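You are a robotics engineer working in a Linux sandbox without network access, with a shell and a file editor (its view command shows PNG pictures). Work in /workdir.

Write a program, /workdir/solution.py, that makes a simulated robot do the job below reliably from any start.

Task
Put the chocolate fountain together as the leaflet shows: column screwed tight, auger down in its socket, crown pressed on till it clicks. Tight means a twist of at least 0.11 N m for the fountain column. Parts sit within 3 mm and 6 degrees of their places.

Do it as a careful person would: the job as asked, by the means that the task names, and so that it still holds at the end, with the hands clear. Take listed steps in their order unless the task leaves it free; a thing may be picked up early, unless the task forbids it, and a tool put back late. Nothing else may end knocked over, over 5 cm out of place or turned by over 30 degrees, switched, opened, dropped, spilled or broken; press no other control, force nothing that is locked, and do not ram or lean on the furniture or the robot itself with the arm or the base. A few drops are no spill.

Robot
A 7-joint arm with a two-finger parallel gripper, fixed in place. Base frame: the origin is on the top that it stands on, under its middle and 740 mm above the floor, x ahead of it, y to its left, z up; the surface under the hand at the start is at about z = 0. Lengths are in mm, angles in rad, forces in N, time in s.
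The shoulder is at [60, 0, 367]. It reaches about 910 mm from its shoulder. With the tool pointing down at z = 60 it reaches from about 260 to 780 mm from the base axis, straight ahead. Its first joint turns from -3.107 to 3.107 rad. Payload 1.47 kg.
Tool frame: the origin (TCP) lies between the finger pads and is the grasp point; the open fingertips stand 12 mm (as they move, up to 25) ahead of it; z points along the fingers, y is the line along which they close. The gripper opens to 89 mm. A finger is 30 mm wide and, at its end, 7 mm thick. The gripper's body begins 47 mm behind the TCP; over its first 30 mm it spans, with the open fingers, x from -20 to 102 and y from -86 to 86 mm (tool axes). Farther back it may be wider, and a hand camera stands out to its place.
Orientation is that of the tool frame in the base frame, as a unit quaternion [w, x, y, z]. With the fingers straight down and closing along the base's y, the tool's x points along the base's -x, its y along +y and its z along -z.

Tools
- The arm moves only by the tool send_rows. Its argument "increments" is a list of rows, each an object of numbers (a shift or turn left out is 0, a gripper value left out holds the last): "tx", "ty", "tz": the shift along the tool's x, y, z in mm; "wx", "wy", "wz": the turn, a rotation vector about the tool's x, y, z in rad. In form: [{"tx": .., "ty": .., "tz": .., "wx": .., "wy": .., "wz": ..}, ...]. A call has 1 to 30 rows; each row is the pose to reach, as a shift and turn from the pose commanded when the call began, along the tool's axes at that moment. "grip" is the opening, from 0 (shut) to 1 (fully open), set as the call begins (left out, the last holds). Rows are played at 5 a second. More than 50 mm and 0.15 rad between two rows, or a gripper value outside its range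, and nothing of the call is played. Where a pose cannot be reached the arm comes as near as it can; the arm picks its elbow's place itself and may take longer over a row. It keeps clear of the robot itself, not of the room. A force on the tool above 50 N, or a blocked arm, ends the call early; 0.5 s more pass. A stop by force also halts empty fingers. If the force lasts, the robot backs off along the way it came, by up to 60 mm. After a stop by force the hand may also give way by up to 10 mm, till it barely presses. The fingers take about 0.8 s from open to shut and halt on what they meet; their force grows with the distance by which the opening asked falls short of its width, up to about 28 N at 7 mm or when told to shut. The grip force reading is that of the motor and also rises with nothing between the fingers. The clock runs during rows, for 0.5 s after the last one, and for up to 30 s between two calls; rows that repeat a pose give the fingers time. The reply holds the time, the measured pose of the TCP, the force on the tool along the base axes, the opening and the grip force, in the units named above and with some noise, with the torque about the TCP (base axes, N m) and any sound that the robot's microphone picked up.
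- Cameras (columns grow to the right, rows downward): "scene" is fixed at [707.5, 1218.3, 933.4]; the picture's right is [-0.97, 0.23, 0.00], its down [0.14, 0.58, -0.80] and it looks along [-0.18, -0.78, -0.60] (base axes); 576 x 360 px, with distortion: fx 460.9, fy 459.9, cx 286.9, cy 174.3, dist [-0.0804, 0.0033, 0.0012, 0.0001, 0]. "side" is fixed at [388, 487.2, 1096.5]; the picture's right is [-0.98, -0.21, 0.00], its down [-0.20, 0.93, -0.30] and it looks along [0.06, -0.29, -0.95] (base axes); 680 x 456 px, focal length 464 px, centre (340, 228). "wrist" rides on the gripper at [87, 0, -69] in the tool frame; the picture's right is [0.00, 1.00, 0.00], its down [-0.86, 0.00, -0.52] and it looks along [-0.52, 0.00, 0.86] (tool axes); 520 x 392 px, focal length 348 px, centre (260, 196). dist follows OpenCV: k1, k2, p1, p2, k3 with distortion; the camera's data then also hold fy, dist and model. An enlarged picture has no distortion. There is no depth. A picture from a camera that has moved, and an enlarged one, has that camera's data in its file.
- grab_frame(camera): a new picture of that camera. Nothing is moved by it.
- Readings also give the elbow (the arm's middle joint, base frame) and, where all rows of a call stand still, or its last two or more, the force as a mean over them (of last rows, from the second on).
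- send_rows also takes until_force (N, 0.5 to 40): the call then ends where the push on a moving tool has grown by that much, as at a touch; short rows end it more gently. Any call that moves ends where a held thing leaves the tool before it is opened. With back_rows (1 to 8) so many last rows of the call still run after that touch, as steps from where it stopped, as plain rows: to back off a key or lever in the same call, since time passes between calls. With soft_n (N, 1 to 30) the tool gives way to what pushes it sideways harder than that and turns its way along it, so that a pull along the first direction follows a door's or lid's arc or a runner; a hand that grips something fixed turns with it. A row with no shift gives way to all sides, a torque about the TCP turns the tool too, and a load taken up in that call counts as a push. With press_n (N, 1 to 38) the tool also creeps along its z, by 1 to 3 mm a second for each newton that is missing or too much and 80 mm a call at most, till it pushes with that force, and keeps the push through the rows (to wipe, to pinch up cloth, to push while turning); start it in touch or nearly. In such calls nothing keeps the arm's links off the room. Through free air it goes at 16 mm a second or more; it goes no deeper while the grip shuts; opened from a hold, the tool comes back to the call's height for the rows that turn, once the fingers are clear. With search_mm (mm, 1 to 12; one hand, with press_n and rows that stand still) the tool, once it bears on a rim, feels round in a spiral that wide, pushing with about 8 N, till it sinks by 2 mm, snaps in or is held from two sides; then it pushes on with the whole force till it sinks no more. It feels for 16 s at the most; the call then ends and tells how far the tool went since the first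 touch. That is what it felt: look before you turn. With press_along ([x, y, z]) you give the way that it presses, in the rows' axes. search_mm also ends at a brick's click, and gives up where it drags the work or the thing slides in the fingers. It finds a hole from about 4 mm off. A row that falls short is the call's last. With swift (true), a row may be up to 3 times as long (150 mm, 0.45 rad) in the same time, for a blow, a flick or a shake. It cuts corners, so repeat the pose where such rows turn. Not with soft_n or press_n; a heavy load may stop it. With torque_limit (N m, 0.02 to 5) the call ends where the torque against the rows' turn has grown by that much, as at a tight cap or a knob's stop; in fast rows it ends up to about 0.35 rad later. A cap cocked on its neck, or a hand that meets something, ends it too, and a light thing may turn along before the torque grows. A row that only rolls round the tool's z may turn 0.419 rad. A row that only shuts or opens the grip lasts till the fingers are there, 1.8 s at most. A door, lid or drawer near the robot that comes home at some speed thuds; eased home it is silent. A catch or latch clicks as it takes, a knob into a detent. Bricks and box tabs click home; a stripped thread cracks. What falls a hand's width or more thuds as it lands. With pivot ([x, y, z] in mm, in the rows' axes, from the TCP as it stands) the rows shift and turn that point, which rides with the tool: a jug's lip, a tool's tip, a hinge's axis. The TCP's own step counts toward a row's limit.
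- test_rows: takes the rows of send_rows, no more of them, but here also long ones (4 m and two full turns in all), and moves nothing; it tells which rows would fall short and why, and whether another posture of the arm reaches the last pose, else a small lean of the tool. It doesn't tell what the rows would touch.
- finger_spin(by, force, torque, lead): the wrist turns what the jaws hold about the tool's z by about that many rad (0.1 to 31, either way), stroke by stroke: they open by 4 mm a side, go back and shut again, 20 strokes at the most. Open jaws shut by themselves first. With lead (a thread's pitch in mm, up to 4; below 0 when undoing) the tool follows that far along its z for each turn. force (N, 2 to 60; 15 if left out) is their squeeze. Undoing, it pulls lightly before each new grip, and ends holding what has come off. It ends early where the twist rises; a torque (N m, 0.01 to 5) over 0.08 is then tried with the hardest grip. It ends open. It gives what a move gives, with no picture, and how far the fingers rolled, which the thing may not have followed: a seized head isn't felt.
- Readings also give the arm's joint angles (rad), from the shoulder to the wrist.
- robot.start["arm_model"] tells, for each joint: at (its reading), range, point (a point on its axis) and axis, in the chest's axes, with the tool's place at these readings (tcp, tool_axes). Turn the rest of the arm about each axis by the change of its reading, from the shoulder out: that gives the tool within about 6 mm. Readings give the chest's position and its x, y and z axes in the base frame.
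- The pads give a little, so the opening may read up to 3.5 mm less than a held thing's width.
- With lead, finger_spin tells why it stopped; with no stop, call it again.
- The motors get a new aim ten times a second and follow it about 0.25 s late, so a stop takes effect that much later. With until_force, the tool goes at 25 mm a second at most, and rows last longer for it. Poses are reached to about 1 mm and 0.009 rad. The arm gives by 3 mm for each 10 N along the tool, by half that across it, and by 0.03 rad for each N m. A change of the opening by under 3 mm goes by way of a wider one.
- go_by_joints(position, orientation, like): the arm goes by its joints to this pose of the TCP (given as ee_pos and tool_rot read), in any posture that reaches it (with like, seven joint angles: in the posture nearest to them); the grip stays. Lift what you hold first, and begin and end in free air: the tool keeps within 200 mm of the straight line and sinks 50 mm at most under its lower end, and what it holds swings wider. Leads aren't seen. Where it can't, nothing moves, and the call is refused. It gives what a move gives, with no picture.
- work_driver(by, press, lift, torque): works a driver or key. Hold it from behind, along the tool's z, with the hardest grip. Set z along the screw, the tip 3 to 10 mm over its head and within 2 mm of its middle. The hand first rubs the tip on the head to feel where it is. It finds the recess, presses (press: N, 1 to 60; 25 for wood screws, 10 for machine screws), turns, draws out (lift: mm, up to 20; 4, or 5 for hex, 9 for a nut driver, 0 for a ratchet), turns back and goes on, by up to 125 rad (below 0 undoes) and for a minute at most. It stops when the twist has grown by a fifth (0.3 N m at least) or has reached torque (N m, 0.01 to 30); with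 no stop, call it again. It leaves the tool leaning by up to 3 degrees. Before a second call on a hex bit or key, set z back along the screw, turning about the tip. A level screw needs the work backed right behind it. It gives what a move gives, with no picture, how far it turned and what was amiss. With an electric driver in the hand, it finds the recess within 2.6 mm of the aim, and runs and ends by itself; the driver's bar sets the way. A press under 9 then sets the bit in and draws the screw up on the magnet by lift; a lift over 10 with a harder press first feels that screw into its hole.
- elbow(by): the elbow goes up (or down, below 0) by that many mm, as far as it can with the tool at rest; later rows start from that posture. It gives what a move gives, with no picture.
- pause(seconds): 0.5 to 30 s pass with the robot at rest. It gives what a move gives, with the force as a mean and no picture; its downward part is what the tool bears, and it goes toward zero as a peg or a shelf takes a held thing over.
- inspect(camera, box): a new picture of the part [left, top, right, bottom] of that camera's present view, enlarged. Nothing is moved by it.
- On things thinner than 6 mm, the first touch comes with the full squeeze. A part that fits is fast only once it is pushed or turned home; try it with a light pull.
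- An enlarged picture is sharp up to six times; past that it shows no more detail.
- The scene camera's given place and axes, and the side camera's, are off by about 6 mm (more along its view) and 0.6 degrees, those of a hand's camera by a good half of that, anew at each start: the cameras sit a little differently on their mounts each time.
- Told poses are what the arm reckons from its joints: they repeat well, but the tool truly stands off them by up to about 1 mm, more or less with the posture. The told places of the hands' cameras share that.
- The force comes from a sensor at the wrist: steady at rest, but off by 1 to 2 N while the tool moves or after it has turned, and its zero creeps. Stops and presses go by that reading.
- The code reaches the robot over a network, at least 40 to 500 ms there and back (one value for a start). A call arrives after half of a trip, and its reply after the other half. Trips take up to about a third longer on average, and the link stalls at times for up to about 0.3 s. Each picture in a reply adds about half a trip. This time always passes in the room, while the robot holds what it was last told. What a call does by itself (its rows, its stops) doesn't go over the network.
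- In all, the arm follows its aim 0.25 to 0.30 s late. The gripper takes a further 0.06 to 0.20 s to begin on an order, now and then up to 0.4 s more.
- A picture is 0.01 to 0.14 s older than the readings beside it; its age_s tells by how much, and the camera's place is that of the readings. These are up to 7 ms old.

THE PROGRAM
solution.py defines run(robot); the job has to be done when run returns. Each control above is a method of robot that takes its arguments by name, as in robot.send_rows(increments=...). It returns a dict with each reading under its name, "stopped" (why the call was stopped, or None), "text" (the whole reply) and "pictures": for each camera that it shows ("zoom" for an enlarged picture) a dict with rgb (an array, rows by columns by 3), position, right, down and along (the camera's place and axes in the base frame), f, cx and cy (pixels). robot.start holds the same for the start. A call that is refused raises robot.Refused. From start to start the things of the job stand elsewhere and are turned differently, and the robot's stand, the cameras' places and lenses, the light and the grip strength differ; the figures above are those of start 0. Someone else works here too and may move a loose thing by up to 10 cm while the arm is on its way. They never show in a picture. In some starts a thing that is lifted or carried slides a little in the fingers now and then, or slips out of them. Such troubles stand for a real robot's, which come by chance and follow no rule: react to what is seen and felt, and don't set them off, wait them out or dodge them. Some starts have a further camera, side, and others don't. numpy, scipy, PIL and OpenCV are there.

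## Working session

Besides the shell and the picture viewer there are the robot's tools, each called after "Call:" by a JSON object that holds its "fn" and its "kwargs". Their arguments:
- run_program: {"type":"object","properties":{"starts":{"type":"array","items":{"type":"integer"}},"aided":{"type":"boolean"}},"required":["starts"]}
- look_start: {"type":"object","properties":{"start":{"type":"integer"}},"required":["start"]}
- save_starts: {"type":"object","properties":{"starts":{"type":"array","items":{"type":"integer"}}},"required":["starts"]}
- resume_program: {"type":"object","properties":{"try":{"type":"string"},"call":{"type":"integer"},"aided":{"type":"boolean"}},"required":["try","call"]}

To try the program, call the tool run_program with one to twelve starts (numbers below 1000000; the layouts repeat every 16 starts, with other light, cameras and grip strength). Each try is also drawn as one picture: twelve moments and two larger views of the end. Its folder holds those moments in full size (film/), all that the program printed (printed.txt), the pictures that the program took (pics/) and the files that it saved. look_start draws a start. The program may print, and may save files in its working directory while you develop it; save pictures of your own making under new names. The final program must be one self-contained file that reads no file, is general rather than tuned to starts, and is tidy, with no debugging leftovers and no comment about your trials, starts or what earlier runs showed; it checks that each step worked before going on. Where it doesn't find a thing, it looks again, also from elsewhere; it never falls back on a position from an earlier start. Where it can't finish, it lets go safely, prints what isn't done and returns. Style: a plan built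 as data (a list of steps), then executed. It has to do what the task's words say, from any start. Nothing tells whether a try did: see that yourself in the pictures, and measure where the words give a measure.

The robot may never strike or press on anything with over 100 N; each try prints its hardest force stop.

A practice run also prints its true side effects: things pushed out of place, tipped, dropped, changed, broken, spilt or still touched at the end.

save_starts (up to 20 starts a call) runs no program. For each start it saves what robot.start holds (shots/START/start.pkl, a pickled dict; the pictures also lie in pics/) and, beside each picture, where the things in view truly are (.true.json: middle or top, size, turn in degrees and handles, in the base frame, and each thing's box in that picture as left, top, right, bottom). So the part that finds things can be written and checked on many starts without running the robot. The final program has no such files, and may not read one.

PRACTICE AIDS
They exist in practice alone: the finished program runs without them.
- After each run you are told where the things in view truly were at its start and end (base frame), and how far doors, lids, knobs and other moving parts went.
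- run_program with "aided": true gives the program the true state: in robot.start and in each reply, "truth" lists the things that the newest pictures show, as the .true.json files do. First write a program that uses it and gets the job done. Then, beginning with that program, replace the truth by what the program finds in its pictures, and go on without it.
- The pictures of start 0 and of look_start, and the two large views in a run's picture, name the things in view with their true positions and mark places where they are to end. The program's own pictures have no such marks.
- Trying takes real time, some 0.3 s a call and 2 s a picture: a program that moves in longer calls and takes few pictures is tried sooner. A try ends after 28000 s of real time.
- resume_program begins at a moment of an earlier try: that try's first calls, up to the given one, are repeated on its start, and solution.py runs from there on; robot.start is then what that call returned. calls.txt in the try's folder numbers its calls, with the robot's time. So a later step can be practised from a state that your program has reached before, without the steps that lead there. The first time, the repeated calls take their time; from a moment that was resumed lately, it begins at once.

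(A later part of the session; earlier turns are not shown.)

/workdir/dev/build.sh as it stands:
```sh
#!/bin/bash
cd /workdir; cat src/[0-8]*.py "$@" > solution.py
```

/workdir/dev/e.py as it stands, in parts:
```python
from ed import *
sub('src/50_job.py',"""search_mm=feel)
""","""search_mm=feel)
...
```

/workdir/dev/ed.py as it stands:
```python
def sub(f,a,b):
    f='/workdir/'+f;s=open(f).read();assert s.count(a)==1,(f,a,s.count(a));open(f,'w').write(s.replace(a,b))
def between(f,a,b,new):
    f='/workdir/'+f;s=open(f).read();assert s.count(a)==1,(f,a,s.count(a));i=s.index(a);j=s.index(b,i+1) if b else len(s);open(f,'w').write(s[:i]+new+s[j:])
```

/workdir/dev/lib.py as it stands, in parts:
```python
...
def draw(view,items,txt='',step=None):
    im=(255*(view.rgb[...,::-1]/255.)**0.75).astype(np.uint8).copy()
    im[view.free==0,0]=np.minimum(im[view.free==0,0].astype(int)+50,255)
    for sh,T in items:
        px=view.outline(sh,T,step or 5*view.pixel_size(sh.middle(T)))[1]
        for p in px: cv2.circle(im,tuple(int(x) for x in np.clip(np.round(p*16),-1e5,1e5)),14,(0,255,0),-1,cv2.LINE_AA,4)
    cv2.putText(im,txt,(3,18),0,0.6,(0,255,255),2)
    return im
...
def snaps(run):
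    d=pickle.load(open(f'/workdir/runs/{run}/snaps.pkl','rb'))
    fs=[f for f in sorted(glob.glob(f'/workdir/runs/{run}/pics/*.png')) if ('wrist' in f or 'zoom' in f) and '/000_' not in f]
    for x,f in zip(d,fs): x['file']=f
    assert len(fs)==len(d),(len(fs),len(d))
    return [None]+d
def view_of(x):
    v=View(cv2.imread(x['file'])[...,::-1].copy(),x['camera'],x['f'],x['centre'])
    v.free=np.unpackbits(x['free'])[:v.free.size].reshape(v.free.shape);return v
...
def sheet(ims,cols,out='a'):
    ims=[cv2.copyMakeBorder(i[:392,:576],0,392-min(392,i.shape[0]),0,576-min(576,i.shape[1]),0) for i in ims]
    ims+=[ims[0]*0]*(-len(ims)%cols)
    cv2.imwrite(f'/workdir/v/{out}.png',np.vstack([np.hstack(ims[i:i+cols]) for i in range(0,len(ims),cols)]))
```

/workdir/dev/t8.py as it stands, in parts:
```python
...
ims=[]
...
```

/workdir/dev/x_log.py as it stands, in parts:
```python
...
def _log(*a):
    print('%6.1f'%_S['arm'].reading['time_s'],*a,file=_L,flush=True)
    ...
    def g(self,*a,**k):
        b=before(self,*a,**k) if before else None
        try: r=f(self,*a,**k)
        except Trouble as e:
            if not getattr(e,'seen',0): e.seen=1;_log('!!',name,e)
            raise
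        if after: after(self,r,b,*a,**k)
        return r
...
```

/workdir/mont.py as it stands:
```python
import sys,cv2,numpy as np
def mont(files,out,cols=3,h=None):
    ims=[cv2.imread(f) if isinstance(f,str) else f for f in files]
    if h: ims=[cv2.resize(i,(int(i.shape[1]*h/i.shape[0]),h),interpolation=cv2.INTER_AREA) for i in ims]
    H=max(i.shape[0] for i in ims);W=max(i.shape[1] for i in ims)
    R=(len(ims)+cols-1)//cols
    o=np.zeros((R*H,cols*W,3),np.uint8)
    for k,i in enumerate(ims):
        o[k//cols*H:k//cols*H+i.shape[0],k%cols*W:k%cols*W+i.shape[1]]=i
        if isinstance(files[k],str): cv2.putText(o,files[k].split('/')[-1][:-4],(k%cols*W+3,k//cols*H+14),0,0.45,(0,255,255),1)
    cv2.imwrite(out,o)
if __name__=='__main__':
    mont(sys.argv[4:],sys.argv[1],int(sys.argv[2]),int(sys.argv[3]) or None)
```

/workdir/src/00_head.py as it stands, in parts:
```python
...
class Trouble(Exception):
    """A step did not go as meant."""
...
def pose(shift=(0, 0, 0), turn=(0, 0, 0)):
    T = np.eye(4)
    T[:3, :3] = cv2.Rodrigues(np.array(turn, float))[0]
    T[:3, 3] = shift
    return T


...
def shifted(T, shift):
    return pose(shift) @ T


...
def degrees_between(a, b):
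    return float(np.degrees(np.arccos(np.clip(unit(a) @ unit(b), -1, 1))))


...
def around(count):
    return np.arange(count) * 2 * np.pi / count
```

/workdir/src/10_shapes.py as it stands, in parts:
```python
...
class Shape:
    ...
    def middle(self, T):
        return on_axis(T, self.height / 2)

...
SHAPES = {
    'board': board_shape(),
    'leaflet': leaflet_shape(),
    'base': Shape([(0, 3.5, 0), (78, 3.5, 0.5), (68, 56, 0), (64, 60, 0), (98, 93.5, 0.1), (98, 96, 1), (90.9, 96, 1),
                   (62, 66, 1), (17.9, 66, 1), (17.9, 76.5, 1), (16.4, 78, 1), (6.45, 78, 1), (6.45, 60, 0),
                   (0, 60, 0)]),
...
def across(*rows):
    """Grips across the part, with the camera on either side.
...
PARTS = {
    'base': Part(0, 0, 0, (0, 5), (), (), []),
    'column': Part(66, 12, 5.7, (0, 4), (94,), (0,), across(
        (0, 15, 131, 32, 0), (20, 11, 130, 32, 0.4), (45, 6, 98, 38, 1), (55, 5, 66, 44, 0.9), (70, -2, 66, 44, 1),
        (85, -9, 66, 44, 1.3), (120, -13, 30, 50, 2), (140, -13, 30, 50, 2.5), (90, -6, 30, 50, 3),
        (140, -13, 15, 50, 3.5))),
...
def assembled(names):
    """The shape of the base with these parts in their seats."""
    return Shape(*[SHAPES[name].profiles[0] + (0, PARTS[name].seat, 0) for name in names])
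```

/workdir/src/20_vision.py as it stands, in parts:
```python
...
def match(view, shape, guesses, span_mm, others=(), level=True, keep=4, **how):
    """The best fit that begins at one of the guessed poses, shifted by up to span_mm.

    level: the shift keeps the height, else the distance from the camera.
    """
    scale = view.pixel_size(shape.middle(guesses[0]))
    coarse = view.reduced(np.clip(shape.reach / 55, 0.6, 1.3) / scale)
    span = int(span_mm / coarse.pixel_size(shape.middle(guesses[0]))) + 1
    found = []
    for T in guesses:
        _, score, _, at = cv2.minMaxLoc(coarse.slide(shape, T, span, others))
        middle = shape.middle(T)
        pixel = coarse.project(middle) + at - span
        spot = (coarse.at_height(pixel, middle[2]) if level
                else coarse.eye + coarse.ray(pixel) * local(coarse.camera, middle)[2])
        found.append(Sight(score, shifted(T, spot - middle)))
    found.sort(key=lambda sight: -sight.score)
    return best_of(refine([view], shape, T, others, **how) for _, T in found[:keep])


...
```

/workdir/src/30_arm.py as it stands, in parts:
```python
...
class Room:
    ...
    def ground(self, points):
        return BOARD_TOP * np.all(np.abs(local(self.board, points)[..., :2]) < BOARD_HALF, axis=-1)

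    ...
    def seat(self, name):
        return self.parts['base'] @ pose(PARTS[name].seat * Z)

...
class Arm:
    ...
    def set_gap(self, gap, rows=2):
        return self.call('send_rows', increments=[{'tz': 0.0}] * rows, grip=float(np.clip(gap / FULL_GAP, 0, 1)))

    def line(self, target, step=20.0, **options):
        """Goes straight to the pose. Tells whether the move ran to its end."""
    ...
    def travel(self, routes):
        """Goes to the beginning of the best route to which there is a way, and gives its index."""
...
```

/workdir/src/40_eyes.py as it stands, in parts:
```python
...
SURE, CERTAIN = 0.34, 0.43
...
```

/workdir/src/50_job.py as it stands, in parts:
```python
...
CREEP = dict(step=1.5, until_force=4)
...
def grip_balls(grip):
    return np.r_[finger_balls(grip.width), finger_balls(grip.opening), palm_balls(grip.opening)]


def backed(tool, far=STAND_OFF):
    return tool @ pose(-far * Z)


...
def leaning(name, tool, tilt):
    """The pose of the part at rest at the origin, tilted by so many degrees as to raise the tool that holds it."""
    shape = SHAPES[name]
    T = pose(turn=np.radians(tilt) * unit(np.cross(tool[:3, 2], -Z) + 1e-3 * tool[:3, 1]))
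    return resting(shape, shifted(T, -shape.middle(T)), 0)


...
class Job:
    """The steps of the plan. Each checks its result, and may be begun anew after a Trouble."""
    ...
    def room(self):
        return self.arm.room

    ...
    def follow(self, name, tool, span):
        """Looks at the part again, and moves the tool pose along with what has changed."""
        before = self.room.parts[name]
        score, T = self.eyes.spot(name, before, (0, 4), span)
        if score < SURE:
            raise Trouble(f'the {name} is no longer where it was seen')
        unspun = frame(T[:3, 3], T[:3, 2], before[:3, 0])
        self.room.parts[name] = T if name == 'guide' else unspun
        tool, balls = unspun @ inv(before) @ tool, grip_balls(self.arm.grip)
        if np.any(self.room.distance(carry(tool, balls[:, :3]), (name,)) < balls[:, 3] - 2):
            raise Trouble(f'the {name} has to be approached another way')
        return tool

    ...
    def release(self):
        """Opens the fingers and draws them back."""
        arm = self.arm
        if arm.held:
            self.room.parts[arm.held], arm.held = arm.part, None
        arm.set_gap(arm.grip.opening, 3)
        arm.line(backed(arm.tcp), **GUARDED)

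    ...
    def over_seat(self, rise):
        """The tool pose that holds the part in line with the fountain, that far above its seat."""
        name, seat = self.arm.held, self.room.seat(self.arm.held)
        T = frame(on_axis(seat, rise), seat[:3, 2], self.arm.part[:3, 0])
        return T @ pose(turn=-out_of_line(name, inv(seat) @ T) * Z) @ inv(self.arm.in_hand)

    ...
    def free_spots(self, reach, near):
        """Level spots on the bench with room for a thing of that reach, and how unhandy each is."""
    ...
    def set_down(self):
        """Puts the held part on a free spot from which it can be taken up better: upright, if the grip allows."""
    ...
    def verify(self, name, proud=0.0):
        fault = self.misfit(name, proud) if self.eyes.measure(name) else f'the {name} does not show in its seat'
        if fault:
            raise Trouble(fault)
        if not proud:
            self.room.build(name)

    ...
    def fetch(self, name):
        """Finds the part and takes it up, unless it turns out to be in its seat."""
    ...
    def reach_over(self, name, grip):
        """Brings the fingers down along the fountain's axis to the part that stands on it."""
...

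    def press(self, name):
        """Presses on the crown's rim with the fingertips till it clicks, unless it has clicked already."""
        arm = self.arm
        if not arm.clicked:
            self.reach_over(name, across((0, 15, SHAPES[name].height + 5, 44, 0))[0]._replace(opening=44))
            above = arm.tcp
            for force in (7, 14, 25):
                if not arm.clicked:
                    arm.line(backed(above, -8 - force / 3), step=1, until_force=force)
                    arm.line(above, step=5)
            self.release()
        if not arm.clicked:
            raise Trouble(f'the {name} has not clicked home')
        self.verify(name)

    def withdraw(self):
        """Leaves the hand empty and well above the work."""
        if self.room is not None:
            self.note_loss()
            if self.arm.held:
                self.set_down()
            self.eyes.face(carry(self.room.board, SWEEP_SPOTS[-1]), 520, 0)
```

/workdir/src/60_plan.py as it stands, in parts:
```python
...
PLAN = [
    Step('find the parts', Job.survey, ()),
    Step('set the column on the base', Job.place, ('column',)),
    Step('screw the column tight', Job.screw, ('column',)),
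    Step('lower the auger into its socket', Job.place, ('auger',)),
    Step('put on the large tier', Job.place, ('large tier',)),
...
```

```bash
cd /workdir/dev && cat > e1.py <<'EOF'
from ed import *
between('src/50_job.py', "    def press(self, name):", "    def withdraw", '''    def press(self, name):
        """Presses on the crown's rim with the fingertips till it clicks, unless it has clicked already."""
        arm = self.arm
        if not arm.clicked:
            self.reach_over(name, across((0, 15, SHAPES[name].height + 5, 50, 0))[0]._replace(opening=44))
            above = arm.tcp
            for force in (7, 14, 25):
                if not arm.clicked:
                    arm.line(backed(above, -8 - force / 3), step=1, until_force=force)
                    arm.line(above, step=5)
            self.release()
        if not arm.clicked and not self.holds_fast(name):
            raise Trouble(f'the {name} has not clicked home')
        self.verify(name)

    def holds_fast(self, name):
        """Tries the part on the fountain with a light pull."""
        arm = self.arm
        self.reach_over(name, PARTS[name].grips[0])
        arm.set_gap(0, 4)
        seated = arm.tcp
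        fast = not arm.line(backed(seated, 4), step=0.5, until_force=3)
        arm.line(seated, step=0.5)
        self.release()
        return fast

''')
sub('src/50_job.py', "height + 5, 50, 0)", "height + 5, 44, 0)")
EOF
python3 e1.py
cat > x_exp.py <<'EOF'


# ---- experiments: wrong belief about the base; crown left unsnapped; click missed
_lower=Job.lower
def lower(self,name,feel):
    if name=='crown':
        for r in (16,13,4): self.arm.line(self.over_seat(r),**CREEP)
        return True
    return _lower(self,name,feel)
Job.lower=lower
_co2=carried_out
def carried_out(job,step):
    if job.room is not None and 'base' in job.room.parts:
        k=_S.setdefault('kind',int(job.room.parts['base'][1,3]>0))
        shifts={0:{'set the column':(60,30,0),'put on the medium':(-40,-50,0)},1:{'screw':(50,-40,0),'lower the auger':(-12,9,0),'set the crown':(30,70,0)}}[k]
        for w,s in shifts.items():
            if step.words.startswith(w): job.room.parts['base']=shifted(job.room.parts['base'],np.array(s,float));_log('SHIFTED',s)
        if step.words.startswith('press the crown'):
            _log('LOOSE? fast =',job.holds_fast('crown'),job.arm.clicked)
        if step.words.startswith('put on the auger guide'):
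            job.room.built.remove('crown');job.room.shapes['base']=assembled(job.room.built);job.room.parts['crown']=job.room.seat('crown');job.arm.clicked=False
            _co2(job,PLAN[8])
    return _co2(job,step)
EOF
./build.sh dev/x_log.py dev/x_exp.py
```

```text
(no output)
```

Call:
{"fn": "run_program", "kwargs": {"starts": [164,160]}}

```text
start 164: the program ran to its end; ended at 1116 s after 643 calls; force stops 0; side effects: none; picture: runs/033_start164/film.png
truly, at the start (base frame, mm): fountain base middle [400.0, -230.0, 58.0], turned 180.0 degrees; fountain auger middle [565.0, -330.0, 110.0], turned 180.0 degrees; large fountain tier middle [704.0, -184.0, 28.0], turned -146.0 degrees; medium fountain tier middle [202.0, -339.0, 26.0], turned 95.0 degrees; small fountain tier middle [59.0, -349.0, 24.0], turned 112.0 degrees; auger guide middle [169.0, -239.0, 26.0], turned -96.0 degrees; fountain column middle [454.0, -374.0, 93.0], turned 159.0 degrees; fountain crown middle [239.0, -145.0, 25.0], turned -118.0 degrees; red work board middle [400.0, -255.0, 20.0], turned 180.0 degrees
truly, at the end (base frame, mm): fountain base middle [400.0, -229.0, 58.0], turned -179.0 degrees; fountain auger middle [400.0, -228.0, 170.0], turned -180.0 degrees; large fountain tier middle [400.0, -229.0, 136.0], turned 95.0 degrees; medium fountain tier middle [399.0, -229.0, 170.0], turned 168.0 degrees; small fountain tier middle [399.0, -229.0, 203.0], turned 142.0 degrees; auger guide middle [399.0, -228.0, 268.0], turned -58.0 degrees; fountain column middle [400.0, -229.0, 159.0], turned -140.0 degrees; fountain crown middle [400.0, -229.0, 244.0], turned -75.0 degrees; red work board middle [400.0, -255.0, 20.0], turned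 180.0 degrees
Trying to set the column on the base: the fountain is no longer where it was seen.
Trying to put on the medium tier: the fountain is no longer where it was seen.
The fountain is put together.

start 160: the program ran to its end; ended at 755 s after 456 calls; force stops 3, the hardest at 62 N; side effects: fountain column is still touched; fountain crown is still touched; picture: runs/033_start160/film.png
truly, at the start (base frame, mm): fountain base middle [445.0, 120.0, 58.0], turned -135.0 degrees; fountain auger middle [633.0, 166.0, 110.0], turned -135.0 degrees; large fountain tier middle [653.0, 402.0, 28.0], turned -40.0 degrees; medium fountain tier middle [542.0, -22.0, 25.0], turned 135.0 degrees; small fountain tier middle [219.0, 75.0, 22.0], turned 138.0 degrees; auger guide middle [244.0, -108.0, 26.0], turned -91.0 degrees; fountain column middle [332.0, -136.0, 93.0], turned 27.0 degrees; fountain crown middle [458.0, 320.0, 20.0], turned -69.0 degrees
truly, at the end (base frame, mm): fountain base middle [543.0, 89.0, 59.0], turned -125.0 degrees; fountain auger middle [546.0, 89.0, 171.0], turned -52.0 degrees; large fountain tier middle [544.0, 89.0, 137.0], turned 60.0 degrees; medium fountain tier middle [545.0, 89.0, 171.0], turned -64.0 degrees; small fountain tier middle [546.0, 89.0, 204.0], turned 128.0 degrees; auger guide middle [358.0, -160.0, 26.0], turned -86.0 degrees; fountain column middle [545.0, 89.0, 160.0], turned 39.0 degrees; fountain crown middle [521.0, 82.0, 244.0], turned -89.0 degrees; red work board middle [552.0, 75.0, 20.0], turned -129.0 degrees; chocolate fountain leaflet middle [873.0, 93.0, 133.0], turned -129.0 degrees
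Trying to screw the column tight: the column is no longer where it was seen.
Trying to lower the auger into its socket: the fountain is no longer where it was seen.
Trying to set the crown on the column: the arm was stopped: the force on the tool passed its limit at 53 N (the readings are from after the stop); the commanded pose is now the measured one.
Trying to set the crown on the column: the arm was stopped: the force on the tool passed its limit at 62 N (the readings are from after the stop); the commanded pose is now the measured one.
Trying to take the hand away: the arm was stopped: the force on the tool passed its limit at 51 N (the readings are from after the stop); the commanded pose is now the measured one.
Not done: set the crown on the column; press the crown till it clicks; put on the auger guide
```

```bash
cd /workdir && for s in 164 160; do echo "#### $s"; grep -v "hand#\|spot#.*\(tier\|guide\|auger\)" runs/033_start$s/log.txt | cut -c1-150 | sed 's/send_rows stopped in row//; s/None \[\] //; s/ M \[.*//' | grep "SHIFT\|LOOSE\|!!\|==\|base\|crown\|snap" | cut -c1-130| head -70; done
```

```text
#### 164
   0.0 == find the parts call 0
  34.0  search base (0, 5) 6 [(0.39, array([ 398., -228.,   56.])), (0.39, array([ 398., -228.,   56.]))] 3s
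  45.7  spot#7 base 0.76 [ 398.  -225.9   55.8] ax[-0.1 -0.2] t0.2 yaw0 d [-0.2  1.9 -0.4]
  75.5  search crown (0,) 6 [(0.51, array([ 239., -143.,   25.])), (0.37, array([ -98., -467.,   15.]))] 2s
  75.5 SHIFTED (60, 30, 0)
  75.5 == set the column on the base call 44
 148.9  spot#19 base 0.06 [ 439.7 -217.2   61.8] ax[ 5.8 -1.3] t5.9 yaw-180 d [-19.  -17.7   3.9]
 153.2  search base (0, 5) 1 [(0.68, array([ 398., -229.,   58.])), (0.68, array([ 399., -229.,   59.]))] 2s
 158.7  spot#21 base 0.76 [ 398.9 -228.9   58.7] ax[ 0.  -0.3] t0.3 yaw-0 d [0.5 0.5 0.3]
 233.7  measure#33 column True [0.77, 0.7, 0.62, 0.68] 0.61 [0.2 0.3 6.3] ax[-0.   0.2] t0.2 yaw-0 base [ 397.4 -230.3   10.3] ax[
 233.7 == screw the column tight call 132
 328.2  measure#38 column True [0.78, 0.71, 0.61, 0.69] 0.61 [0.1 0.2 0.3] ax[-0.1  0.1] t0.1 yaw-0 base [ 397.7 -230.6   10.2] ax
 328.2 == lower the auger into its socket call 157
 446.8  measure#54 auger True [0.68, 0.65, 0.51, 0.5] 0.46 [-1.4  0.   0. ] ax[ 0.7 -0.3] t0.7 yaw1 base [ 397.2 -230.9   10.2] ax
 446.8 == put on the large tier call 227
 533.6  measure#66 large tier True [0.59, 0.63, 0.64, 0.67] 0.66 [ 0.4 -0.3 -0.1] ax[0.2 0.1] t0.2 yaw-0 base [ 399.6 -228.6   10.
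 533.6 SHIFTED (-40, -50, 0)
 533.6 == put on the medium tier call 281
 602.2  spot#72 base 0.07 [ 397.2 -255.6   63.6] ax[-4.6 -5.7] t7.4 yaw179 d [37.5 23.   5. ]
 606.7  search base (0, 5) 1 [(0.64, array([ 399., -229.,   58.])), (0.64, array([ 399., -229.,   58.]))] 4s
 615.0  spot#74 base 0.60 [ 398.6 -228.5   58.5] ax[0.1 0. ] t0.1 yaw-0 d [-0.5  0.1  0.7]
 703.0  measure#86 medium tier True [0.66, 0.63, 0.7, 0.73] 0.72 [-0.7 -0.1 -0.1] ax[ 0.  -0.1] t0.1 yaw-0 base [ 399.4 -227.5   1
 703.0 == put on the small tier call 380
 789.8  measure#98 small tier True [0.67, 0.58, 0.72, 0.7] 0.71 [-0.3  0.2 -0.2] ax[ 0.  -0.1] t0.1 yaw0 base [ 397.9 -229.7   10.
 789.8 == set the crown on the column call 436
 794.1  spot#99 crown 0.87 [ 237.3 -143.8   24.8] ax[ 0.3 -0.2] t0.3 yaw0 d [-1.2 -0.4  0.3]
 803.1  spot#100 crown 0.87 [ 238.3 -144.    25. ] ax[-0. -0.] t0.0 yaw0 d [ 1.  -0.2  0.2]
 811.3  spot#101 crown 0.89 [ 238.3 -144.3   25. ] ax[-0.  0.] t0.1 yaw0 d [ 0.1 -0.3  0. ]
 819.5  picked crown None lean 20 gap 52.5
 877.3  measure#110 crown True [0.63, 0.6, 0.79, 0.79] 0.78 [ 0.6 -0.4  1.4] ax[ 0.  -0.2] t0.2 yaw0 base [ 398.  -229.4   10.1] a
 881.5  spot#111 crown 0.85 [ 398.9 -228.3  244.9] ax[ 0.  -0.2] t0.2 yaw-0 d [ 0.9  0.7 -0.6]
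 904.1 LOOSE? fast = False False
 904.1 == press the crown till it clicks call 506
 906.6  spot#112 crown 0.86 [ 398.9 -227.7  245.1] ax[ 0.  -0.1] t0.1 yaw-0 d [0.9 1.2 0.2]
 921.6   call 518  11: TOUCH snap [] [399.5, -228.1, 282.7] F [0.1, 0.0, 1.2]
 942.4  measure#116 crown True [0.64, 0.59, 0.78, 0.79] 0.78 [ 0.4 -0.3  0.3] ax[ 0.1 -0.1] t0.1 yaw-0 base [ 398.1 -229.8   10. ]
 942.4 == press the crown till it clicks call 532
 946.5  spot#117 crown 0.86 [ 398.9 -228.   243.9] ax[-0.1 -0.1] t0.2 yaw-0 d [ 1.   1.2 -0.1]
 978.4  spot#118 crown 0.83 [ 398.9 -228.3  244.1] ax[-0.  -0.2] t0.2 yaw-0 d [1.  1.  0.3]
1014.8  measure#122 crown True [0.63, 0.59, 0.78, 0.79] 0.76 [ 0.5 -0.3  0.3] ax[ 0.  -0.2] t0.2 yaw-0 base [ 397.7 -229.6    9.9]
1014.8 == put on the auger guide call 576
1112.3  measure#137 guide True [0.62, 0.56, 0.69, 0.69] 0.68 [ 0.2 -0.4 -0.3] ax[-0.   0.1] t0.1 yaw1 base [ 397.8 -229.4   10.1] 
1112.3 == take the hand away call 642
#### 160
   0.0 == find the parts call 0
  32.1  search base (0, 5) 6 [(0.56, array([445., 121.,  58.])), (0.56, array([445., 121.,  58.]))] 3s
  42.0  spot#7 base 0.79 [443.5 121.   58.5] ax[0.2 0.2] t0.3 yaw0 d [-1.2  0.4  0.9]
  69.0  search crown (0,) 6 [(0.61, array([457., 320.,  17.])), (0.14, array([ 327., -131.,   25.]))] 2s
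  69.0 == set the column on the base call 44
 157.3  measure#25 column True [0.77, 0.78, 0.64, 0.72] 0.68 [-0.  -0.1  6.2] ax[0.1 0. ] t0.1 yaw0 base [444.6 119.7   9.7] ax[0.
 157.3 SHIFTED (50, -40, 0)
 157.3 == screw the column tight call 96
 166.8  spot#27 base 0.05 [489.4  61.1  57.7] ax[ 3.5 -1.5] t3.8 yaw-135 d [ -5.3 -18.6  -0. ]
 170.0  search base (0, 5) 1 [(0.49, array([445., 121.,  58.])), (0.49, array([445., 121.,  58.]))] 2s
 175.2  spot#29 base 0.56 [444.7 119.8  58. ] ax[ 0.1 -0.1] t0.1 yaw0 d [-0.3 -0.9 -0.3]
 256.8  measure#34 column True [0.76, 0.76, 0.67, 0.72] 0.69 [-0.   0.1  0.2] ax[-0.1 -0. ] t0.1 yaw0 base [444.4 119.6   9.5] ax[
 256.8 SHIFTED (-12, 9, 0)
 256.8 == lower the auger into its socket call 130
 346.3  spot#46 base 0.64 [445.  119.7  58.4] ax[-0.  0.] t0.0 yaw0 d [12.5 -9.   0.9]
 466.0  measure#63 auger True [0.69, 0.72, 0.5, 0.56] 0.52 [-0.3 -0.6 -0.1] ax[0.4 0.1] t0.4 yaw68 base [444.6 119.3   9.9] ax[0.1
 466.0 == put on the large tier call 262
 545.0  measure#75 large tier True [0.59, 0.59, 0.62, 0.66] 0.64 [ 0.3 -0.5 -0.1] ax[-0.1  0. ] t0.1 yaw0 base [444.7 119.5   9.8]
 545.0 == put on the medium tier call 316
 627.7  measure#87 medium tier True [0.56, 0.6, 0.69, 0.7] 0.69 [-0.   0.4  0. ] ax[-0.2  0.1] t0.2 yaw-0 base [444.7 119.8   9.7]
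 627.7 == put on the small tier call 370
 702.7  measure#99 small tier True [0.55, 0.58, 0.71, 0.71] 0.71 [0.2 0.4 0. ] ax[-0.2  0.1] t0.2 yaw-0 base [445.1 119.1   9.8] a
 702.7 SHIFTED (30, 70, 0)
 702.7 == set the crown on the column call 421
 707.5  spot#100 crown 0.86 [457.7 320.1  19.8] ax[-11.7  11.8] t16.9 yaw0 d [0.7 0.1 2.7]
 713.2  spot#101 crown 0.84 [457.6 319.8  20. ] ax[-11.8  11.9] t17.1 yaw0 d [-0.1 -0.3  0.2]
 722.6  spot#102 crown 0.87 [457.5 319.6  20.2] ax[-11.7  11.9] t16.9 yaw0 d [-0.  -0.2  0.2]
 730.2  picked crown None lean 0 gap 53.2
 753.0 !! set_down the arm was stopped: the force on the tool passed its limit at 62 N (the readings are from after the stop); the
 753.0 == take the hand away call 455
 754.5 !! set_down the arm was stopped: the force on the tool passed its limit at 51 N (the readings are from after the stop); the
```

```bash
cd /workdir/dev && cat > x_exp.py <<'EOF'


# ---- experiments: overturn a part before it is placed
def run(robot):
    job=Job(robot)
    for step in PLAN:
        name=step.arguments and step.arguments[0]
        if step.action is Job.place:
            k=int(job.room.parts['base'][1,3]>0)
            flips={0:{'large tier':115,'small tier':115,'crown':135,'guide':115},1:{'medium tier':115,'crown':75,'guide':125}}[k]
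            if name in flips:
                P=PARTS[name];_log('FLIP',name)
                try:
                    PARTS[name]=P._replace(rights=(flips[name],),fallen=(),grips=[g for g in P.grips if g.width>10 and 50<degrees_between(g.tool[:3,2],-Z)<80 or name=='small tier' and 38<degrees_between(g.tool[:3,2],-Z)<42])
                    job.fetch(name);job.set_down()
                except Trouble as e: print('flip',name,e)
                PARTS[name]=P;_log('FLIPPED',name,'call',_S['calls'])
        if not carried_out(job,step):
            print('FAILED',step.words);carried_out(job,PLAN[-1])
ATTEMPTS=5
EOF
./build.sh dev/x_log.py dev/x_exp.py
```

```text
(no output)
```

Call:
{"fn": "run_program", "kwargs": {"starts": [164,160]}}

```text
start 164: the program ran to its end; ended at 898 s after 512 calls; force stops 0; side effects: none; picture: runs/034_start164/film.png
truly, at the start (base frame, mm): fountain base middle [400.0, -230.0, 58.0], turned 180.0 degrees; fountain auger middle [565.0, -330.0, 110.0], turned 180.0 degrees; large fountain tier middle [704.0, -184.0, 28.0], turned -146.0 degrees; medium fountain tier middle [202.0, -339.0, 26.0], turned 95.0 degrees; small fountain tier middle [59.0, -349.0, 24.0], turned 112.0 degrees; auger guide middle [169.0, -239.0, 26.0], turned -96.0 degrees; fountain column middle [454.0, -374.0, 93.0], turned 159.0 degrees; fountain crown middle [239.0, -145.0, 25.0], turned -118.0 degrees; red work board middle [400.0, -255.0, 20.0], turned 180.0 degrees
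truly, at the end (base frame, mm): fountain base middle [400.0, -230.0, 58.0], turned 180.0 degrees; fountain auger middle [400.0, -230.0, 170.0], turned 178.0 degrees; large fountain tier middle [400.0, -229.0, 136.0], turned 93.0 degrees; medium fountain tier middle [400.0, -229.0, 170.0], turned 93.0 degrees; small fountain tier middle [400.0, -230.0, 203.0], turned -129.0 degrees; auger guide middle [401.0, -229.0, 268.0], turned -121.0 degrees; fountain column middle [400.0, -230.0, 159.0], turned -171.0 degrees; fountain crown middle [400.0, -230.0, 244.0], turned -134.0 degrees; red work board middle [400.0, -255.0, 20.0], turned 180.0 degrees
flip large tier the fingers closed to 0 mm, not on the 53 mm of the large tier
flip small tier there is no place to put the small tier down
flip crown there is no place to put the crown down
flip guide there is no place to put the guide down

start 160: the program ran to its end; ended at 940 s after 535 calls; force stops 0; side effects: none; picture: runs/034_start160/film.png
truly, at the start (base frame, mm): fountain base middle [445.0, 120.0, 58.0], turned -135.0 degrees; fountain auger middle [633.0, 166.0, 110.0], turned -135.0 degrees; large fountain tier middle [653.0, 402.0, 28.0], turned -40.0 degrees; medium fountain tier middle [542.0, -22.0, 25.0], turned 135.0 degrees; small fountain tier middle [219.0, 75.0, 22.0], turned 138.0 degrees; auger guide middle [244.0, -108.0, 26.0], turned -91.0 degrees; fountain column middle [332.0, -136.0, 93.0], turned 27.0 degrees; fountain crown middle [458.0, 320.0, 20.0], turned -69.0 degrees
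truly, at the end (base frame, mm): fountain base middle [445.0, 121.0, 58.0], turned -135.0 degrees; fountain auger middle [446.0, 121.0, 170.0], turned -137.0 degrees; large fountain tier middle [445.0, 120.0, 136.0], turned 50.0 degrees; medium fountain tier middle [445.0, 120.0, 170.0], turned 180.0 degrees; small fountain tier middle [445.0, 120.0, 203.0], turned 122.0 degrees; auger guide middle [446.0, 121.0, 268.0], turned -75.0 degrees; fountain column middle [445.0, 121.0, 159.0], turned 90.0 degrees; fountain crown middle [445.0, 121.0, 244.0], turned 39.0 degrees
flip medium tier there is no place to put the medium tier down
flip guide there is no place to put the guide down
Trying to put on the auger guide: there is no free way for the arm.
```

```bash
cd /workdir && for s in 164 160; do echo "#### $s"; sed -n '/FLIP/,$p' runs/034_start$s/log.txt | sed 's/send_rows stopped in row//; s/None \[\] //; s/ M \[.*//; s/array//g' | grep "FLIP\|!!\|picked\|search\|set_down\|thud" | cut -c1-130| head -60; done
```

```text
#### 164
 381.7 FLIP large tier
 413.7 !! pick the fingers closed to 0 mm, not on the 53 mm of the large tier
 413.7 FLIPPED large tier call 206
 422.3  search large tier (0, 8) 1 [(0.66, ([ 703., -185.,   27.])), (0.63, ([ 704., -183.,   30.]))] 2s
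 451.2  picked large tier None lean 45 gap 52.8
 544.4  picked medium tier None lean 30 gap 46.9
 607.9 FLIP small tier
 635.3  picked small tier None lean 40 gap 40.3
 635.3 !! set_down there is no place to put the small tier down
 635.3 FLIPPED small tier call 343
 703.5 FLIP crown
 733.0  picked crown None lean -60 gap 53.5
 733.0 !! set_down there is no place to put the crown down
 733.0 FLIPPED crown call 403
 803.1 FLIP guide
 839.4  picked guide None lean -55 gap 24.1
 839.4 !! set_down there is no place to put the guide down
 839.4 FLIPPED guide call 473
#### 160
 434.4 FLIP medium tier
 463.2  picked medium tier None lean -56 gap 45.1
 463.2 !! set_down there is no place to put the medium tier down
 463.2 FLIPPED medium tier call 255
 536.2  picked small tier None lean 40 gap 40.8
 589.7 FLIP crown
 612.7  picked crown None lean 60 gap 53.7
 627.7  set_down crown [575.  300.1  25. ] ax[0. 0.] t0.0 yaw0
 627.7 FLIPPED crown call 363
 636.7  search crown (0, 14) 1 [(0.31, ([636., 166.,  23.])), (0.27, ([582., 295.,  30.]))] 2s
 672.8  picked crown None lean 60 gap 53.2
 737.5 FLIP guide
 770.9  picked guide None lean -55 gap 24.8
 770.9 !! set_down there is no place to put the guide down
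 770.9 FLIPPED guide call 461
 847.2  set_down guide [320.4 -67.7  25.5] ax[0. 0.] t0.0 yaw0
 889.1  picked guide None lean 20 gap 24.8
```

```bash
cd /workdir && sed -n '/FLIP large/,/picked large/p' runs/034_start164/log.txt | cut -c1-170;  sed -n '/FLIPPED crown/,/== press/p' runs/034_start160/log.txt | cut -c1-150; cd dev; n=$(grep -A3 "FLIP large" ../runs/034_start164/log.txt | grep -o "spot#[0-9]*" | cut -c6- | xargs); cat > sp.py <<'EOF'
from lib import *
S=snaps(sys.argv[1]);name=sys.argv[2];ims=[]
for a in sys.argv[3:]:
    n=int(a);x=S[n];y=S[n+1];T=y['parts'][name] if name in y['parts'] else x['tcp']@y['in_hand'] if y['held'] else None
    ims.append(draw(view_of(x),[(SHAPES[name],T)] if T is not None else [],a))
sheet(ims,min(3,len(ims)))
EOF
python3 sp.py 034_start164 'large tier' $n
```

```text
 381.7 FLIP large tier
 386.2  spot#45 large tier 0.72 [ 702.9 -184.5   27.2] ax[ 0.2 -0.2] t0.3 yaw-0 d [ 0.7 -0.4  0.6]
 390.8  spot#46 large tier 0.65 [ 703.2 -185.4   28.2] ax[ 0.1 -0. ] t0.1 yaw-0 d [ 0.3 -0.9  1. ]
 401.0  spot#47 large tier 0.49 [697.5 -52.1  28.4] ax[-1.3 -5. ] t5.1 yaw-0 d [ -5.7 133.3   0.2]
 413.7 !! pick the fingers closed to 0 mm, not on the 53 mm of the large tier
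 413.7 FLIPPED large tier call 206
 413.7 == put on the large tier call 206
 418.7  spot#48 large tier 0.15 [676.8 -51.1  57.3] ax[ -0.3 -40.8] t45.3 yaw0 d [-20.7   1.1  28.9]
 422.3  search large tier (0, 8) 1 [(0.66, array([ 703., -185.,   27.])), (0.63, array([ 704., -183.,   30.]))] 2s
 428.4  spot#50 large tier 0.73 [ 703.1 -184.6   27.4] ax[ 0.1 -0.2] t0.2 yaw0 d [-0.3  0.2  0.2]
 433.3  spot#51 large tier 0.76 [ 703.3 -185.3   28.1] ax[0.1 0.2] t0.2 yaw0 d [ 0.2 -0.7  0.7]
 443.2  spot#52 large tier 0.63 [ 703.2 -185.    27.5] ax[ 0.2 -0.7] t0.8 yaw-0 d [-0.1  0.2 -0.6]
 451.2  picked large tier None lean 45 gap 52.8
 627.7 FLIPPED crown call 363
 627.7 == set the crown on the column call 363
 632.8  spot#84 crown 0.18 [583.3 297.   34. ] ax[-6.4 34.8] t38.2 yaw2 d [ 8.3 -3.1  9. ]
 636.7  search crown (0, 14) 1 [(0.31, array([636., 166.,  23.])), (0.27, array([582., 295.,  30.]))] 2s
 645.0  spot#86 crown 0.29 [634.9 171.6  33.1] ax[-12.   28.1] t32.3 yaw0 d [-0.7  5.4  9.7]
 648.5  spot#87 crown 0.80 [582.6 297.8  33.9] ax[ 4.8 54.2] t71.7 yaw-3 d [0.1 2.5 3.5]
 656.4  spot#88 crown 0.73 [583.2 298.   34. ] ax[ 4.7 54.3] t72.1 yaw-3 d [0.6 0.3 0.1]
 665.5  spot#89 crown 0.77 [583.1 298.   33.9] ax[ 4.7 54.3] t72.0 yaw-3 d [-0.1 -0.1 -0. ]
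 672.8  picked crown None lean 60 gap 53.2
 674.0  hand#90 True 0.76 d [-0.7  0.5  0.4] [-0.1 -0.1  0.1] y0.2 gap 53.2
 686.1  fount#91 True 0.48 d [-0.1 -0.7  0. ]
 687.6  hand#92 True 0.68 d [0. 0. 0.] [-0.  0.  0.] y0.2 gap 53.2
 695.1  fount#93 True 0.37 d [-0.3 -0.2  0.1]
 696.6  hand#94 True 0.67 d [ 0. -0. -0.] [-0.  0.  0.] y0.2 gap 53.2
 705.4   call 416 send_rows stopped in row 11: TOUCH snap [] [450.7, 130.4, 263.6] F [1.7, 2.0, -2.9] M [0.02, 0.02, -0.08] gap 53.2 
 705.4  lower ('crown', 0) True 0.3
 723.3  measure#98 crown True [0.58, 0.59, 0.78, 0.78] 0.76 [-0.4  0.1  0.2] ax[-0.2 -0. ] t0.2 yaw-0 base [444.6 119.3   9.7] ax[-0.1  0. ] t0.1 yaw-
 723.3 == press the crown till it clicks call 429
```

View /workdir/v/a.png

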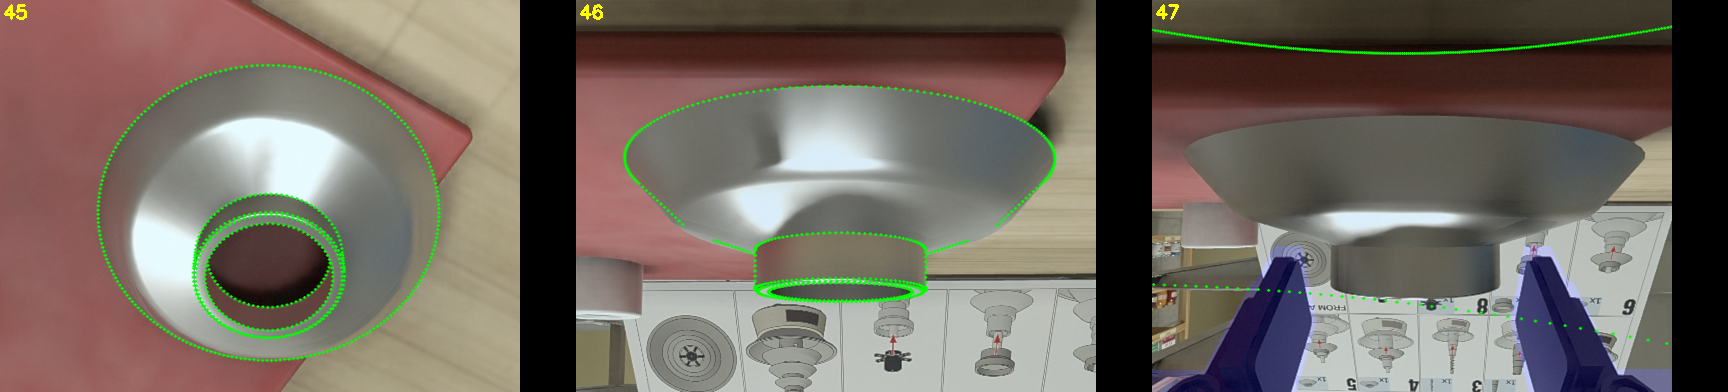

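```bash
cd /workdir/dev && cat > e1.py <<'EOF'
from ed import *
sub('src/20_vision.py', """    level: the shift keeps the height, else the distance from the camera.
    \"\"\"
""", """    level: the shift keeps the height, if the camera looks down steeply enough; else the distance from the camera.
    \"\"\"
    level = level and degrees_between(view.eye - shape.middle(guesses[0]), Z) < 68
""")
sub('src/50_job.py', """        if score < SURE:
            raise Trouble(f'the {name} is no longer""", """        if score < SURE or norm(T[:3, 3] - before[:3, 3]) > 4 * span:
            raise Trouble(f'the {name} is no longer""")
EOF
python3 e1.py; cat > x_exp.py <<'EOF'


# ---- experiments: overturn a part before it is placed
def overturn(job,name,tilt):
    arm,room=job.arm,job.room
    spots,costs=job.free_spots(80,room.board[:3,3]);T=leaning(name,inv(arm.in_hand),tilt)
    for h in range(5,200,10):
        tools=[pose(s+(room.ground(s)+h)*Z,a*Z)@T@inv(arm.in_hand) for s,a in product(spots,around(12))]
        routes=arm.routes([[shifted(G,60*Z),G,backed(G)] for G in tools],grip_balls(arm.grip),3,np.repeat(costs,12))
        with suppress(NoWay):
            arm.line(tools[arm.travel(routes)]);job.release();_log('FLIP from',h);return
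    print('no flip',name)
def run(robot):
    job=Job(robot)
    for step in PLAN:
        name=step.arguments and step.arguments[0]
        if step.action is Job.place:
            k=int(job.room.parts['base'][1,3]>0)
            flips={0:{'large tier':120,'small tier':120,'crown':140,'guide':125},1:{'medium tier':120,'guide':140}}[k]
            if name in flips:
                P=PARTS[name];_log('FLIP',name)
                try:
                    PARTS[name]=P._replace(grips=[g for g in P.grips if g.width>10 and 50<degrees_between(g.tool[:3,2],-Z)<80 or name=='small tier' and 38<degrees_between(g.tool[:3,2],-Z)<42])
                    job.fetch(name);overturn(job,name,flips[name])
                except Trouble as e: print('flip',name,e)
                PARTS[name]=P;_log('FLIPPED',name,'call',_S['calls'])
        if not carried_out(job,step):
            print('FAILED',step.words);carried_out(job,PLAN[-1])
ATTEMPTS=5
EOF
./build.sh dev/x_log.py dev/x_exp.py
```

```text
(no output)
```

Call:
{"fn": "run_program", "kwargs": {"starts": [164,160]}}

```text
start 164: the program ran to its end; ended at 1312 s after 745 calls; force stops 0; side effects: none; picture: runs/035_start164/film.png
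truly, at the start (base frame, mm): fountain base middle [400.0, -230.0, 58.0], turned 180.0 degrees; fountain auger middle [565.0, -330.0, 110.0], turned 180.0 degrees; large fountain tier middle [704.0, -184.0, 28.0], turned -146.0 degrees; medium fountain tier middle [202.0, -339.0, 26.0], turned 95.0 degrees; small fountain tier middle [59.0, -349.0, 24.0], turned 112.0 degrees; auger guide middle [169.0, -239.0, 26.0], turned -96.0 degrees; fountain column middle [454.0, -374.0, 93.0], turned 159.0 degrees; fountain crown middle [239.0, -145.0, 25.0], turned -118.0 degrees; red work board middle [400.0, -255.0, 20.0], turned 180.0 degrees
truly, at the end (base frame, mm): 
Trying to put on the large tier: the fingers closed to 8 mm, not on the 3 mm of the large tier.
Trying to put on the large tier: the fingers closed to 8 mm, not on the 3 mm of the large tier.
Trying to put on the large tier: the large tier is no longer where it was seen.
Trying to put on the large tier: the fingers closed to 10 mm, not on the 3 mm of the large tier.
Trying to put on the large tier: the fingers closed to 8 mm, not on the 3 mm of the large tier.
FAILED put on the large tier
Trying to put on the small tier: the small tier has to be put down and gripped anew.
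Trying to set the crown on the column: the crown has to be put down and gripped anew.
Trying to put on the auger guide: the guide is no longer where it was seen.
Trying to put on the auger guide: the guide is no longer where it was seen.
Trying to put on the auger guide: the guide is no longer where it was seen.
Trying to put on the auger guide: the guide is no longer where it was seen.
Trying to put on the auger guide: the guide is no longer where it was seen.
FAILED put on the auger guide

start 160: the program ran to its end; ended at 998 s after 593 calls; force stops 0; side effects: none; picture: runs/035_start160/film.png
truly, at the start (base frame, mm): fountain base middle [445.0, 120.0, 58.0], turned -135.0 degrees; fountain auger middle [633.0, 166.0, 110.0], turned -135.0 degrees; large fountain tier middle [653.0, 402.0, 28.0], turned -40.0 degrees; medium fountain tier middle [542.0, -22.0, 25.0], turned 135.0 degrees; small fountain tier middle [219.0, 75.0, 22.0], turned 138.0 degrees; auger guide middle [244.0, -108.0, 26.0], turned -91.0 degrees; fountain column middle [332.0, -136.0, 93.0], turned 27.0 degrees; fountain crown middle [458.0, 320.0, 20.0], turned -69.0 degrees
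truly, at the end (base frame, mm): fountain base middle [445.0, 120.0, 58.0], turned -135.0 degrees; fountain auger middle [445.0, 119.0, 170.0], turned -135.0 degrees; large fountain tier middle [446.0, 120.0, 136.0], turned 50.0 degrees; medium fountain tier middle [492.0, -212.0, 16.0], turned 153.0 degrees; small fountain tier middle [445.0, 120.0, 203.0], turned 123.0 degrees; auger guide middle [230.0, -219.0, 19.0], turned 145.0 degrees; fountain column middle [445.0, 120.0, 159.0], turned 75.0 degrees; fountain crown middle [445.0, 120.0, 244.0], turned -84.0 degrees; red work board middle [463.0, 103.0, 20.0], turned -135.0 degrees
Trying to put on the medium tier: the fingers closed to 7 mm, not on the 3 mm of the medium tier.
Trying to put on the medium tier: the fingers closed to 7 mm, not on the 3 mm of the medium tier.
Trying to put on the medium tier: the fingers closed to 7 mm, not on the 3 mm of the medium tier.
Trying to put on the medium tier: the fingers closed to 7 mm, not on the 3 mm of the medium tier.
Trying to put on the medium tier: the fingers closed to 7 mm, not on the 3 mm of the medium tier.
FAILED put on the medium tier
Trying to put on the auger guide: the guide is no longer where it was seen.
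Trying to put on the auger guide: the guide is no longer where it was seen.
Trying to put on the auger guide: the guide is no longer where it was seen.
Trying to put on the auger guide: the guide is no longer where it was seen.
Trying to put on the auger guide: the guide is no longer where it was seen.
FAILED put on the auger guide
```

```bash
cd /workdir && for s in 164 160; do echo "#### $s"; sed -n '/FLIP/,$p' runs/035_start$s/log.txt | sed 's/send_rows stopped in row//; s/None \[\] //; s/ M \[.*//; s/array//g' | grep "FLIP[P ][Ef]\|!!\|picked\|search\|set_down\|thud" | cut -c1-120| head -60; done
```

```text
#### 164
 401.9  picked large tier None lean 55 gap 52.8
 415.4 FLIP from 5
 415.4 FLIPPED large tier call 209
 425.4  search large tier (0, 8) 1 [(0.49, ([504.,   2.,  25.])), (0.49, ([504.,   3.,  25.]))] 2s
 438.0  search large tier (180,) 1 [(0.78, ([504.,   7.,  22.])), (0.22, ([512., -20.,  18.]))] 2s
 467.9 !! pick the fingers closed to 8 mm, not on the 3 mm of the large tier
 495.7 !! pick the fingers closed to 8 mm, not on the 3 mm of the large tier
 521.8 !! pick the large tier is no longer where it was seen
 531.0  search large tier (0, 8) 1 [(0.44, ([481.,  59.,  24.])), (0.11, ([362.,  20.,  27.]))] 2s
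 536.5  search large tier (180,) 1 [(0.68, ([475.,  61.,  20.])), (0.12, ([386.,  41.,  18.]))] 2s
 565.5 !! pick the fingers closed to 10 mm, not on the 3 mm of the large tier
 594.7 !! pick the fingers closed to 8 mm, not on the 3 mm of the large tier
 629.4  picked medium tier None lean 30 gap 46.9
 717.1  picked small tier None lean 40 gap 40.3
 729.8 FLIP from 25
 729.8 FLIPPED small tier call 402
 749.1  search small tier (0, 11) 1 [(0.39, ([ 213., -415.,   30.])), (0.39, ([ 212., -415.,   26.]))] 1s
 758.8  search small tier (180,) 1 [(0.42, ([ 211., -416.,   21.])), (0.38, ([ 207., -422.,   12.]))] 1s
 790.3  picked small tier None lean 180 gap 5.3
 811.1  set_down small tier [ 258.5 -315.5   24. ] ax[0. 0.] t0.0 yaw0
 831.2  search small tier (0, 11) 1 [(0.76, ([ 207., -332.,   23.])), (0.18, ([ 240., -164.,   30.]))] 1s
 861.5  picked small tier None lean -0 gap 39.6
 942.1  picked crown None lean -60 gap 54.1
 956.4 FLIP from 75
 956.4 FLIPPED crown call 535
 965.4  search crown (0, 14) 1 [(0.36, ([ 578., -127.,   27.])), (0.33, ([ 570., -333.,   27.]))] 1s
 980.1  search crown (72, 180) 1 [(0.45, ([ 577., -128.,   25.])), (0.36, ([458., -26.,  25.]))] 1s
1007.5  picked crown None lean 110 gap 39.9
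1035.5  set_down crown [ 659.9 -195.3   34.4] ax[14.1 52.6] t71.8 yaw-20
1070.0  picked crown None lean 40 gap 53.5
1172.2  picked guide None lean -55 gap 24.1
1172.2 !! call go_by_joints was refused: it found no way there; nothing moved
1185.8 FLIP from 55
1185.8 FLIPPED guide call 669
1209.1  search guide (0, 13) 1 [(0.34, ([ 182., -343.,   26.])), (0.24, ([ 287., -519.,   17.]))] 3s
1230.0 !! pick the guide is no longer where it was seen
1248.7 !! pick the guide is no longer where it was seen
1268.1 !! pick the guide is no longer where it was seen
1285.1 !! pick the guide is no longer where it was seen
1303.6 !! pick the guide is no longer where it was seen
#### 160
 465.6  picked medium tier None lean -55 gap 45.1
 483.9 FLIP from 45
 483.9 FLIPPED medium tier call 261
 494.8  search medium tier (0, 9) 1 [(0.47, ([ 488., -215.,   26.])), (0.15, ([ 608., -202.,   23.]))] 1s
 501.9  search medium tier (180,) 1 [(0.45, ([ 492., -219.,   12.])), (0.13, ([ 408., -297.,   16.]))] 1s
 528.0 !! pick the fingers closed to 7 mm, not on the 3 mm of the medium tier
 556.6 !! pick the fingers closed to 7 mm, not on the 3 mm of the medium tier
 583.3 !! pick the fingers closed to 7 mm, not on the 3 mm of the medium tier
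 612.0 !! pick the fingers closed to 7 mm, not on the 3 mm of the medium tier
 639.1 !! pick the fingers closed to 7 mm, not on the 3 mm of the medium tier
 668.8  picked small tier None lean 40 gap 40.8
 748.5  picked crown None lean -0 gap 52.9
 855.0  picked guide None lean -55 gap 24.8
 855.0 !! call go_by_joints was refused: it found no way there; nothing moved
 868.4 FLIP from 95
 868.4 FLIPPED guide call 520
 893.8  search guide (0, 13) 1 [(0.24, ([ 227., -221.,   26.])), (0.21, ([ 229., -219.,   17.]))] 2s
 908.2 !! pick the guide is no longer where it was seen
 927.9 !! pick the guide is no longer where it was seen
 951.3 !! pick the guide is no longer where it was seen
 972.3 !! pick the guide is no longer where it was seen
 993.6 !! pick the guide is no longer where it was seen
```

```bash
cd /workdir && for s in 164 160; do sed -n '/FLIPPED guide/,$p' runs/035_start$s/log.txt | grep "spot#" | cut -c1-110 | head -6; done; cd dev; cat > t25.py <<'EOF'
from lib import *
import re
ims=[]
for s in (164,160):
    run=f'035_start{s}';S=snaps(run);L=open(f'../runs/{run}/log.txt').read().split('FLIPPED guide')[1]
    for n in list(map(int,re.findall(r'spot#(\d+)',L)))[:3]:
        ims.append(draw(view_of(S[n]),[(SHAPES['guide'],S[n+1]['parts']['guide'])] if 'guide' in S[n+1]['parts'] else [],str(n)))
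sheet(ims,3)
EOF
python3 t25.py
```

```text
1203.1  spot#144 guide 0.18 [ 222.6 -369.4   85.9] ax[-47.8 -12.2] t120.6 yaw-72 d [  3.1 -14.2   0.1]
1216.4  spot#146 guide 0.38 [ 182.9 -343.7   37.9] ax[44.8 20.3] t59.1 yaw32 d [ 0.6 -0.7 11.8]
1221.1  spot#147 guide 0.25 [ 291.2 -533.4   28. ] ax[ -0.  -49.6] t60.0 yaw9 d [  4.5 -14.   11.2]
1225.8  spot#148 guide 0.54 [ 182.6 -343.1   26.4] ax[-3.4 -7.6] t8.4 yaw57 d [-0.3  0.4  1.6]
1230.0  spot#149 guide 0.13 [ 191.  -344.4   26.7] ax[-4.7 -9.3] t10.5 yaw70 d [ 8.3 -1.3  0.3]
1244.5  spot#151 guide 0.51 [ 182.2 -343.3   26.4] ax[-3.4 -7.4] t8.2 yaw57 d [-0.5 -0.2 -0. ]
 888.3  spot#113 guide 0.12 [ 308.1 -133.7  122.8] ax[-32.1   3.9] t145.7 yaw85 d [-12.4  -8.4   0. ]
 903.6  spot#115 guide 0.45 [ 223.8 -218.4   26.3] ax[-15.2  40.9] t49.6 yaw47 d [-3.5  2.4  0.7]
 908.2  spot#116 guide 0.19 [ 233.7 -221.1   26.2] ax[-15.6  38.2] t46.0 yaw86 d [ 9.9 -2.7 -0.1]
 923.2  spot#118 guide 0.45 [ 223.9 -218.9   26.5] ax[-15.3  41.4] t50.5 yaw46 d [ 0.1 -0.4  0.2]
 927.9  spot#119 guide 0.18 [ 234.  -222.2   26.6] ax[-12.1  37.4] t43.3 yaw81 d [10.  -3.4  0. ]
 945.8  spot#121 guide 0.44 [ 224.  -218.2   26.5] ax[-15.2  41.3] t50.2 yaw46 d [ 0.1  0.6 -0. ]
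```

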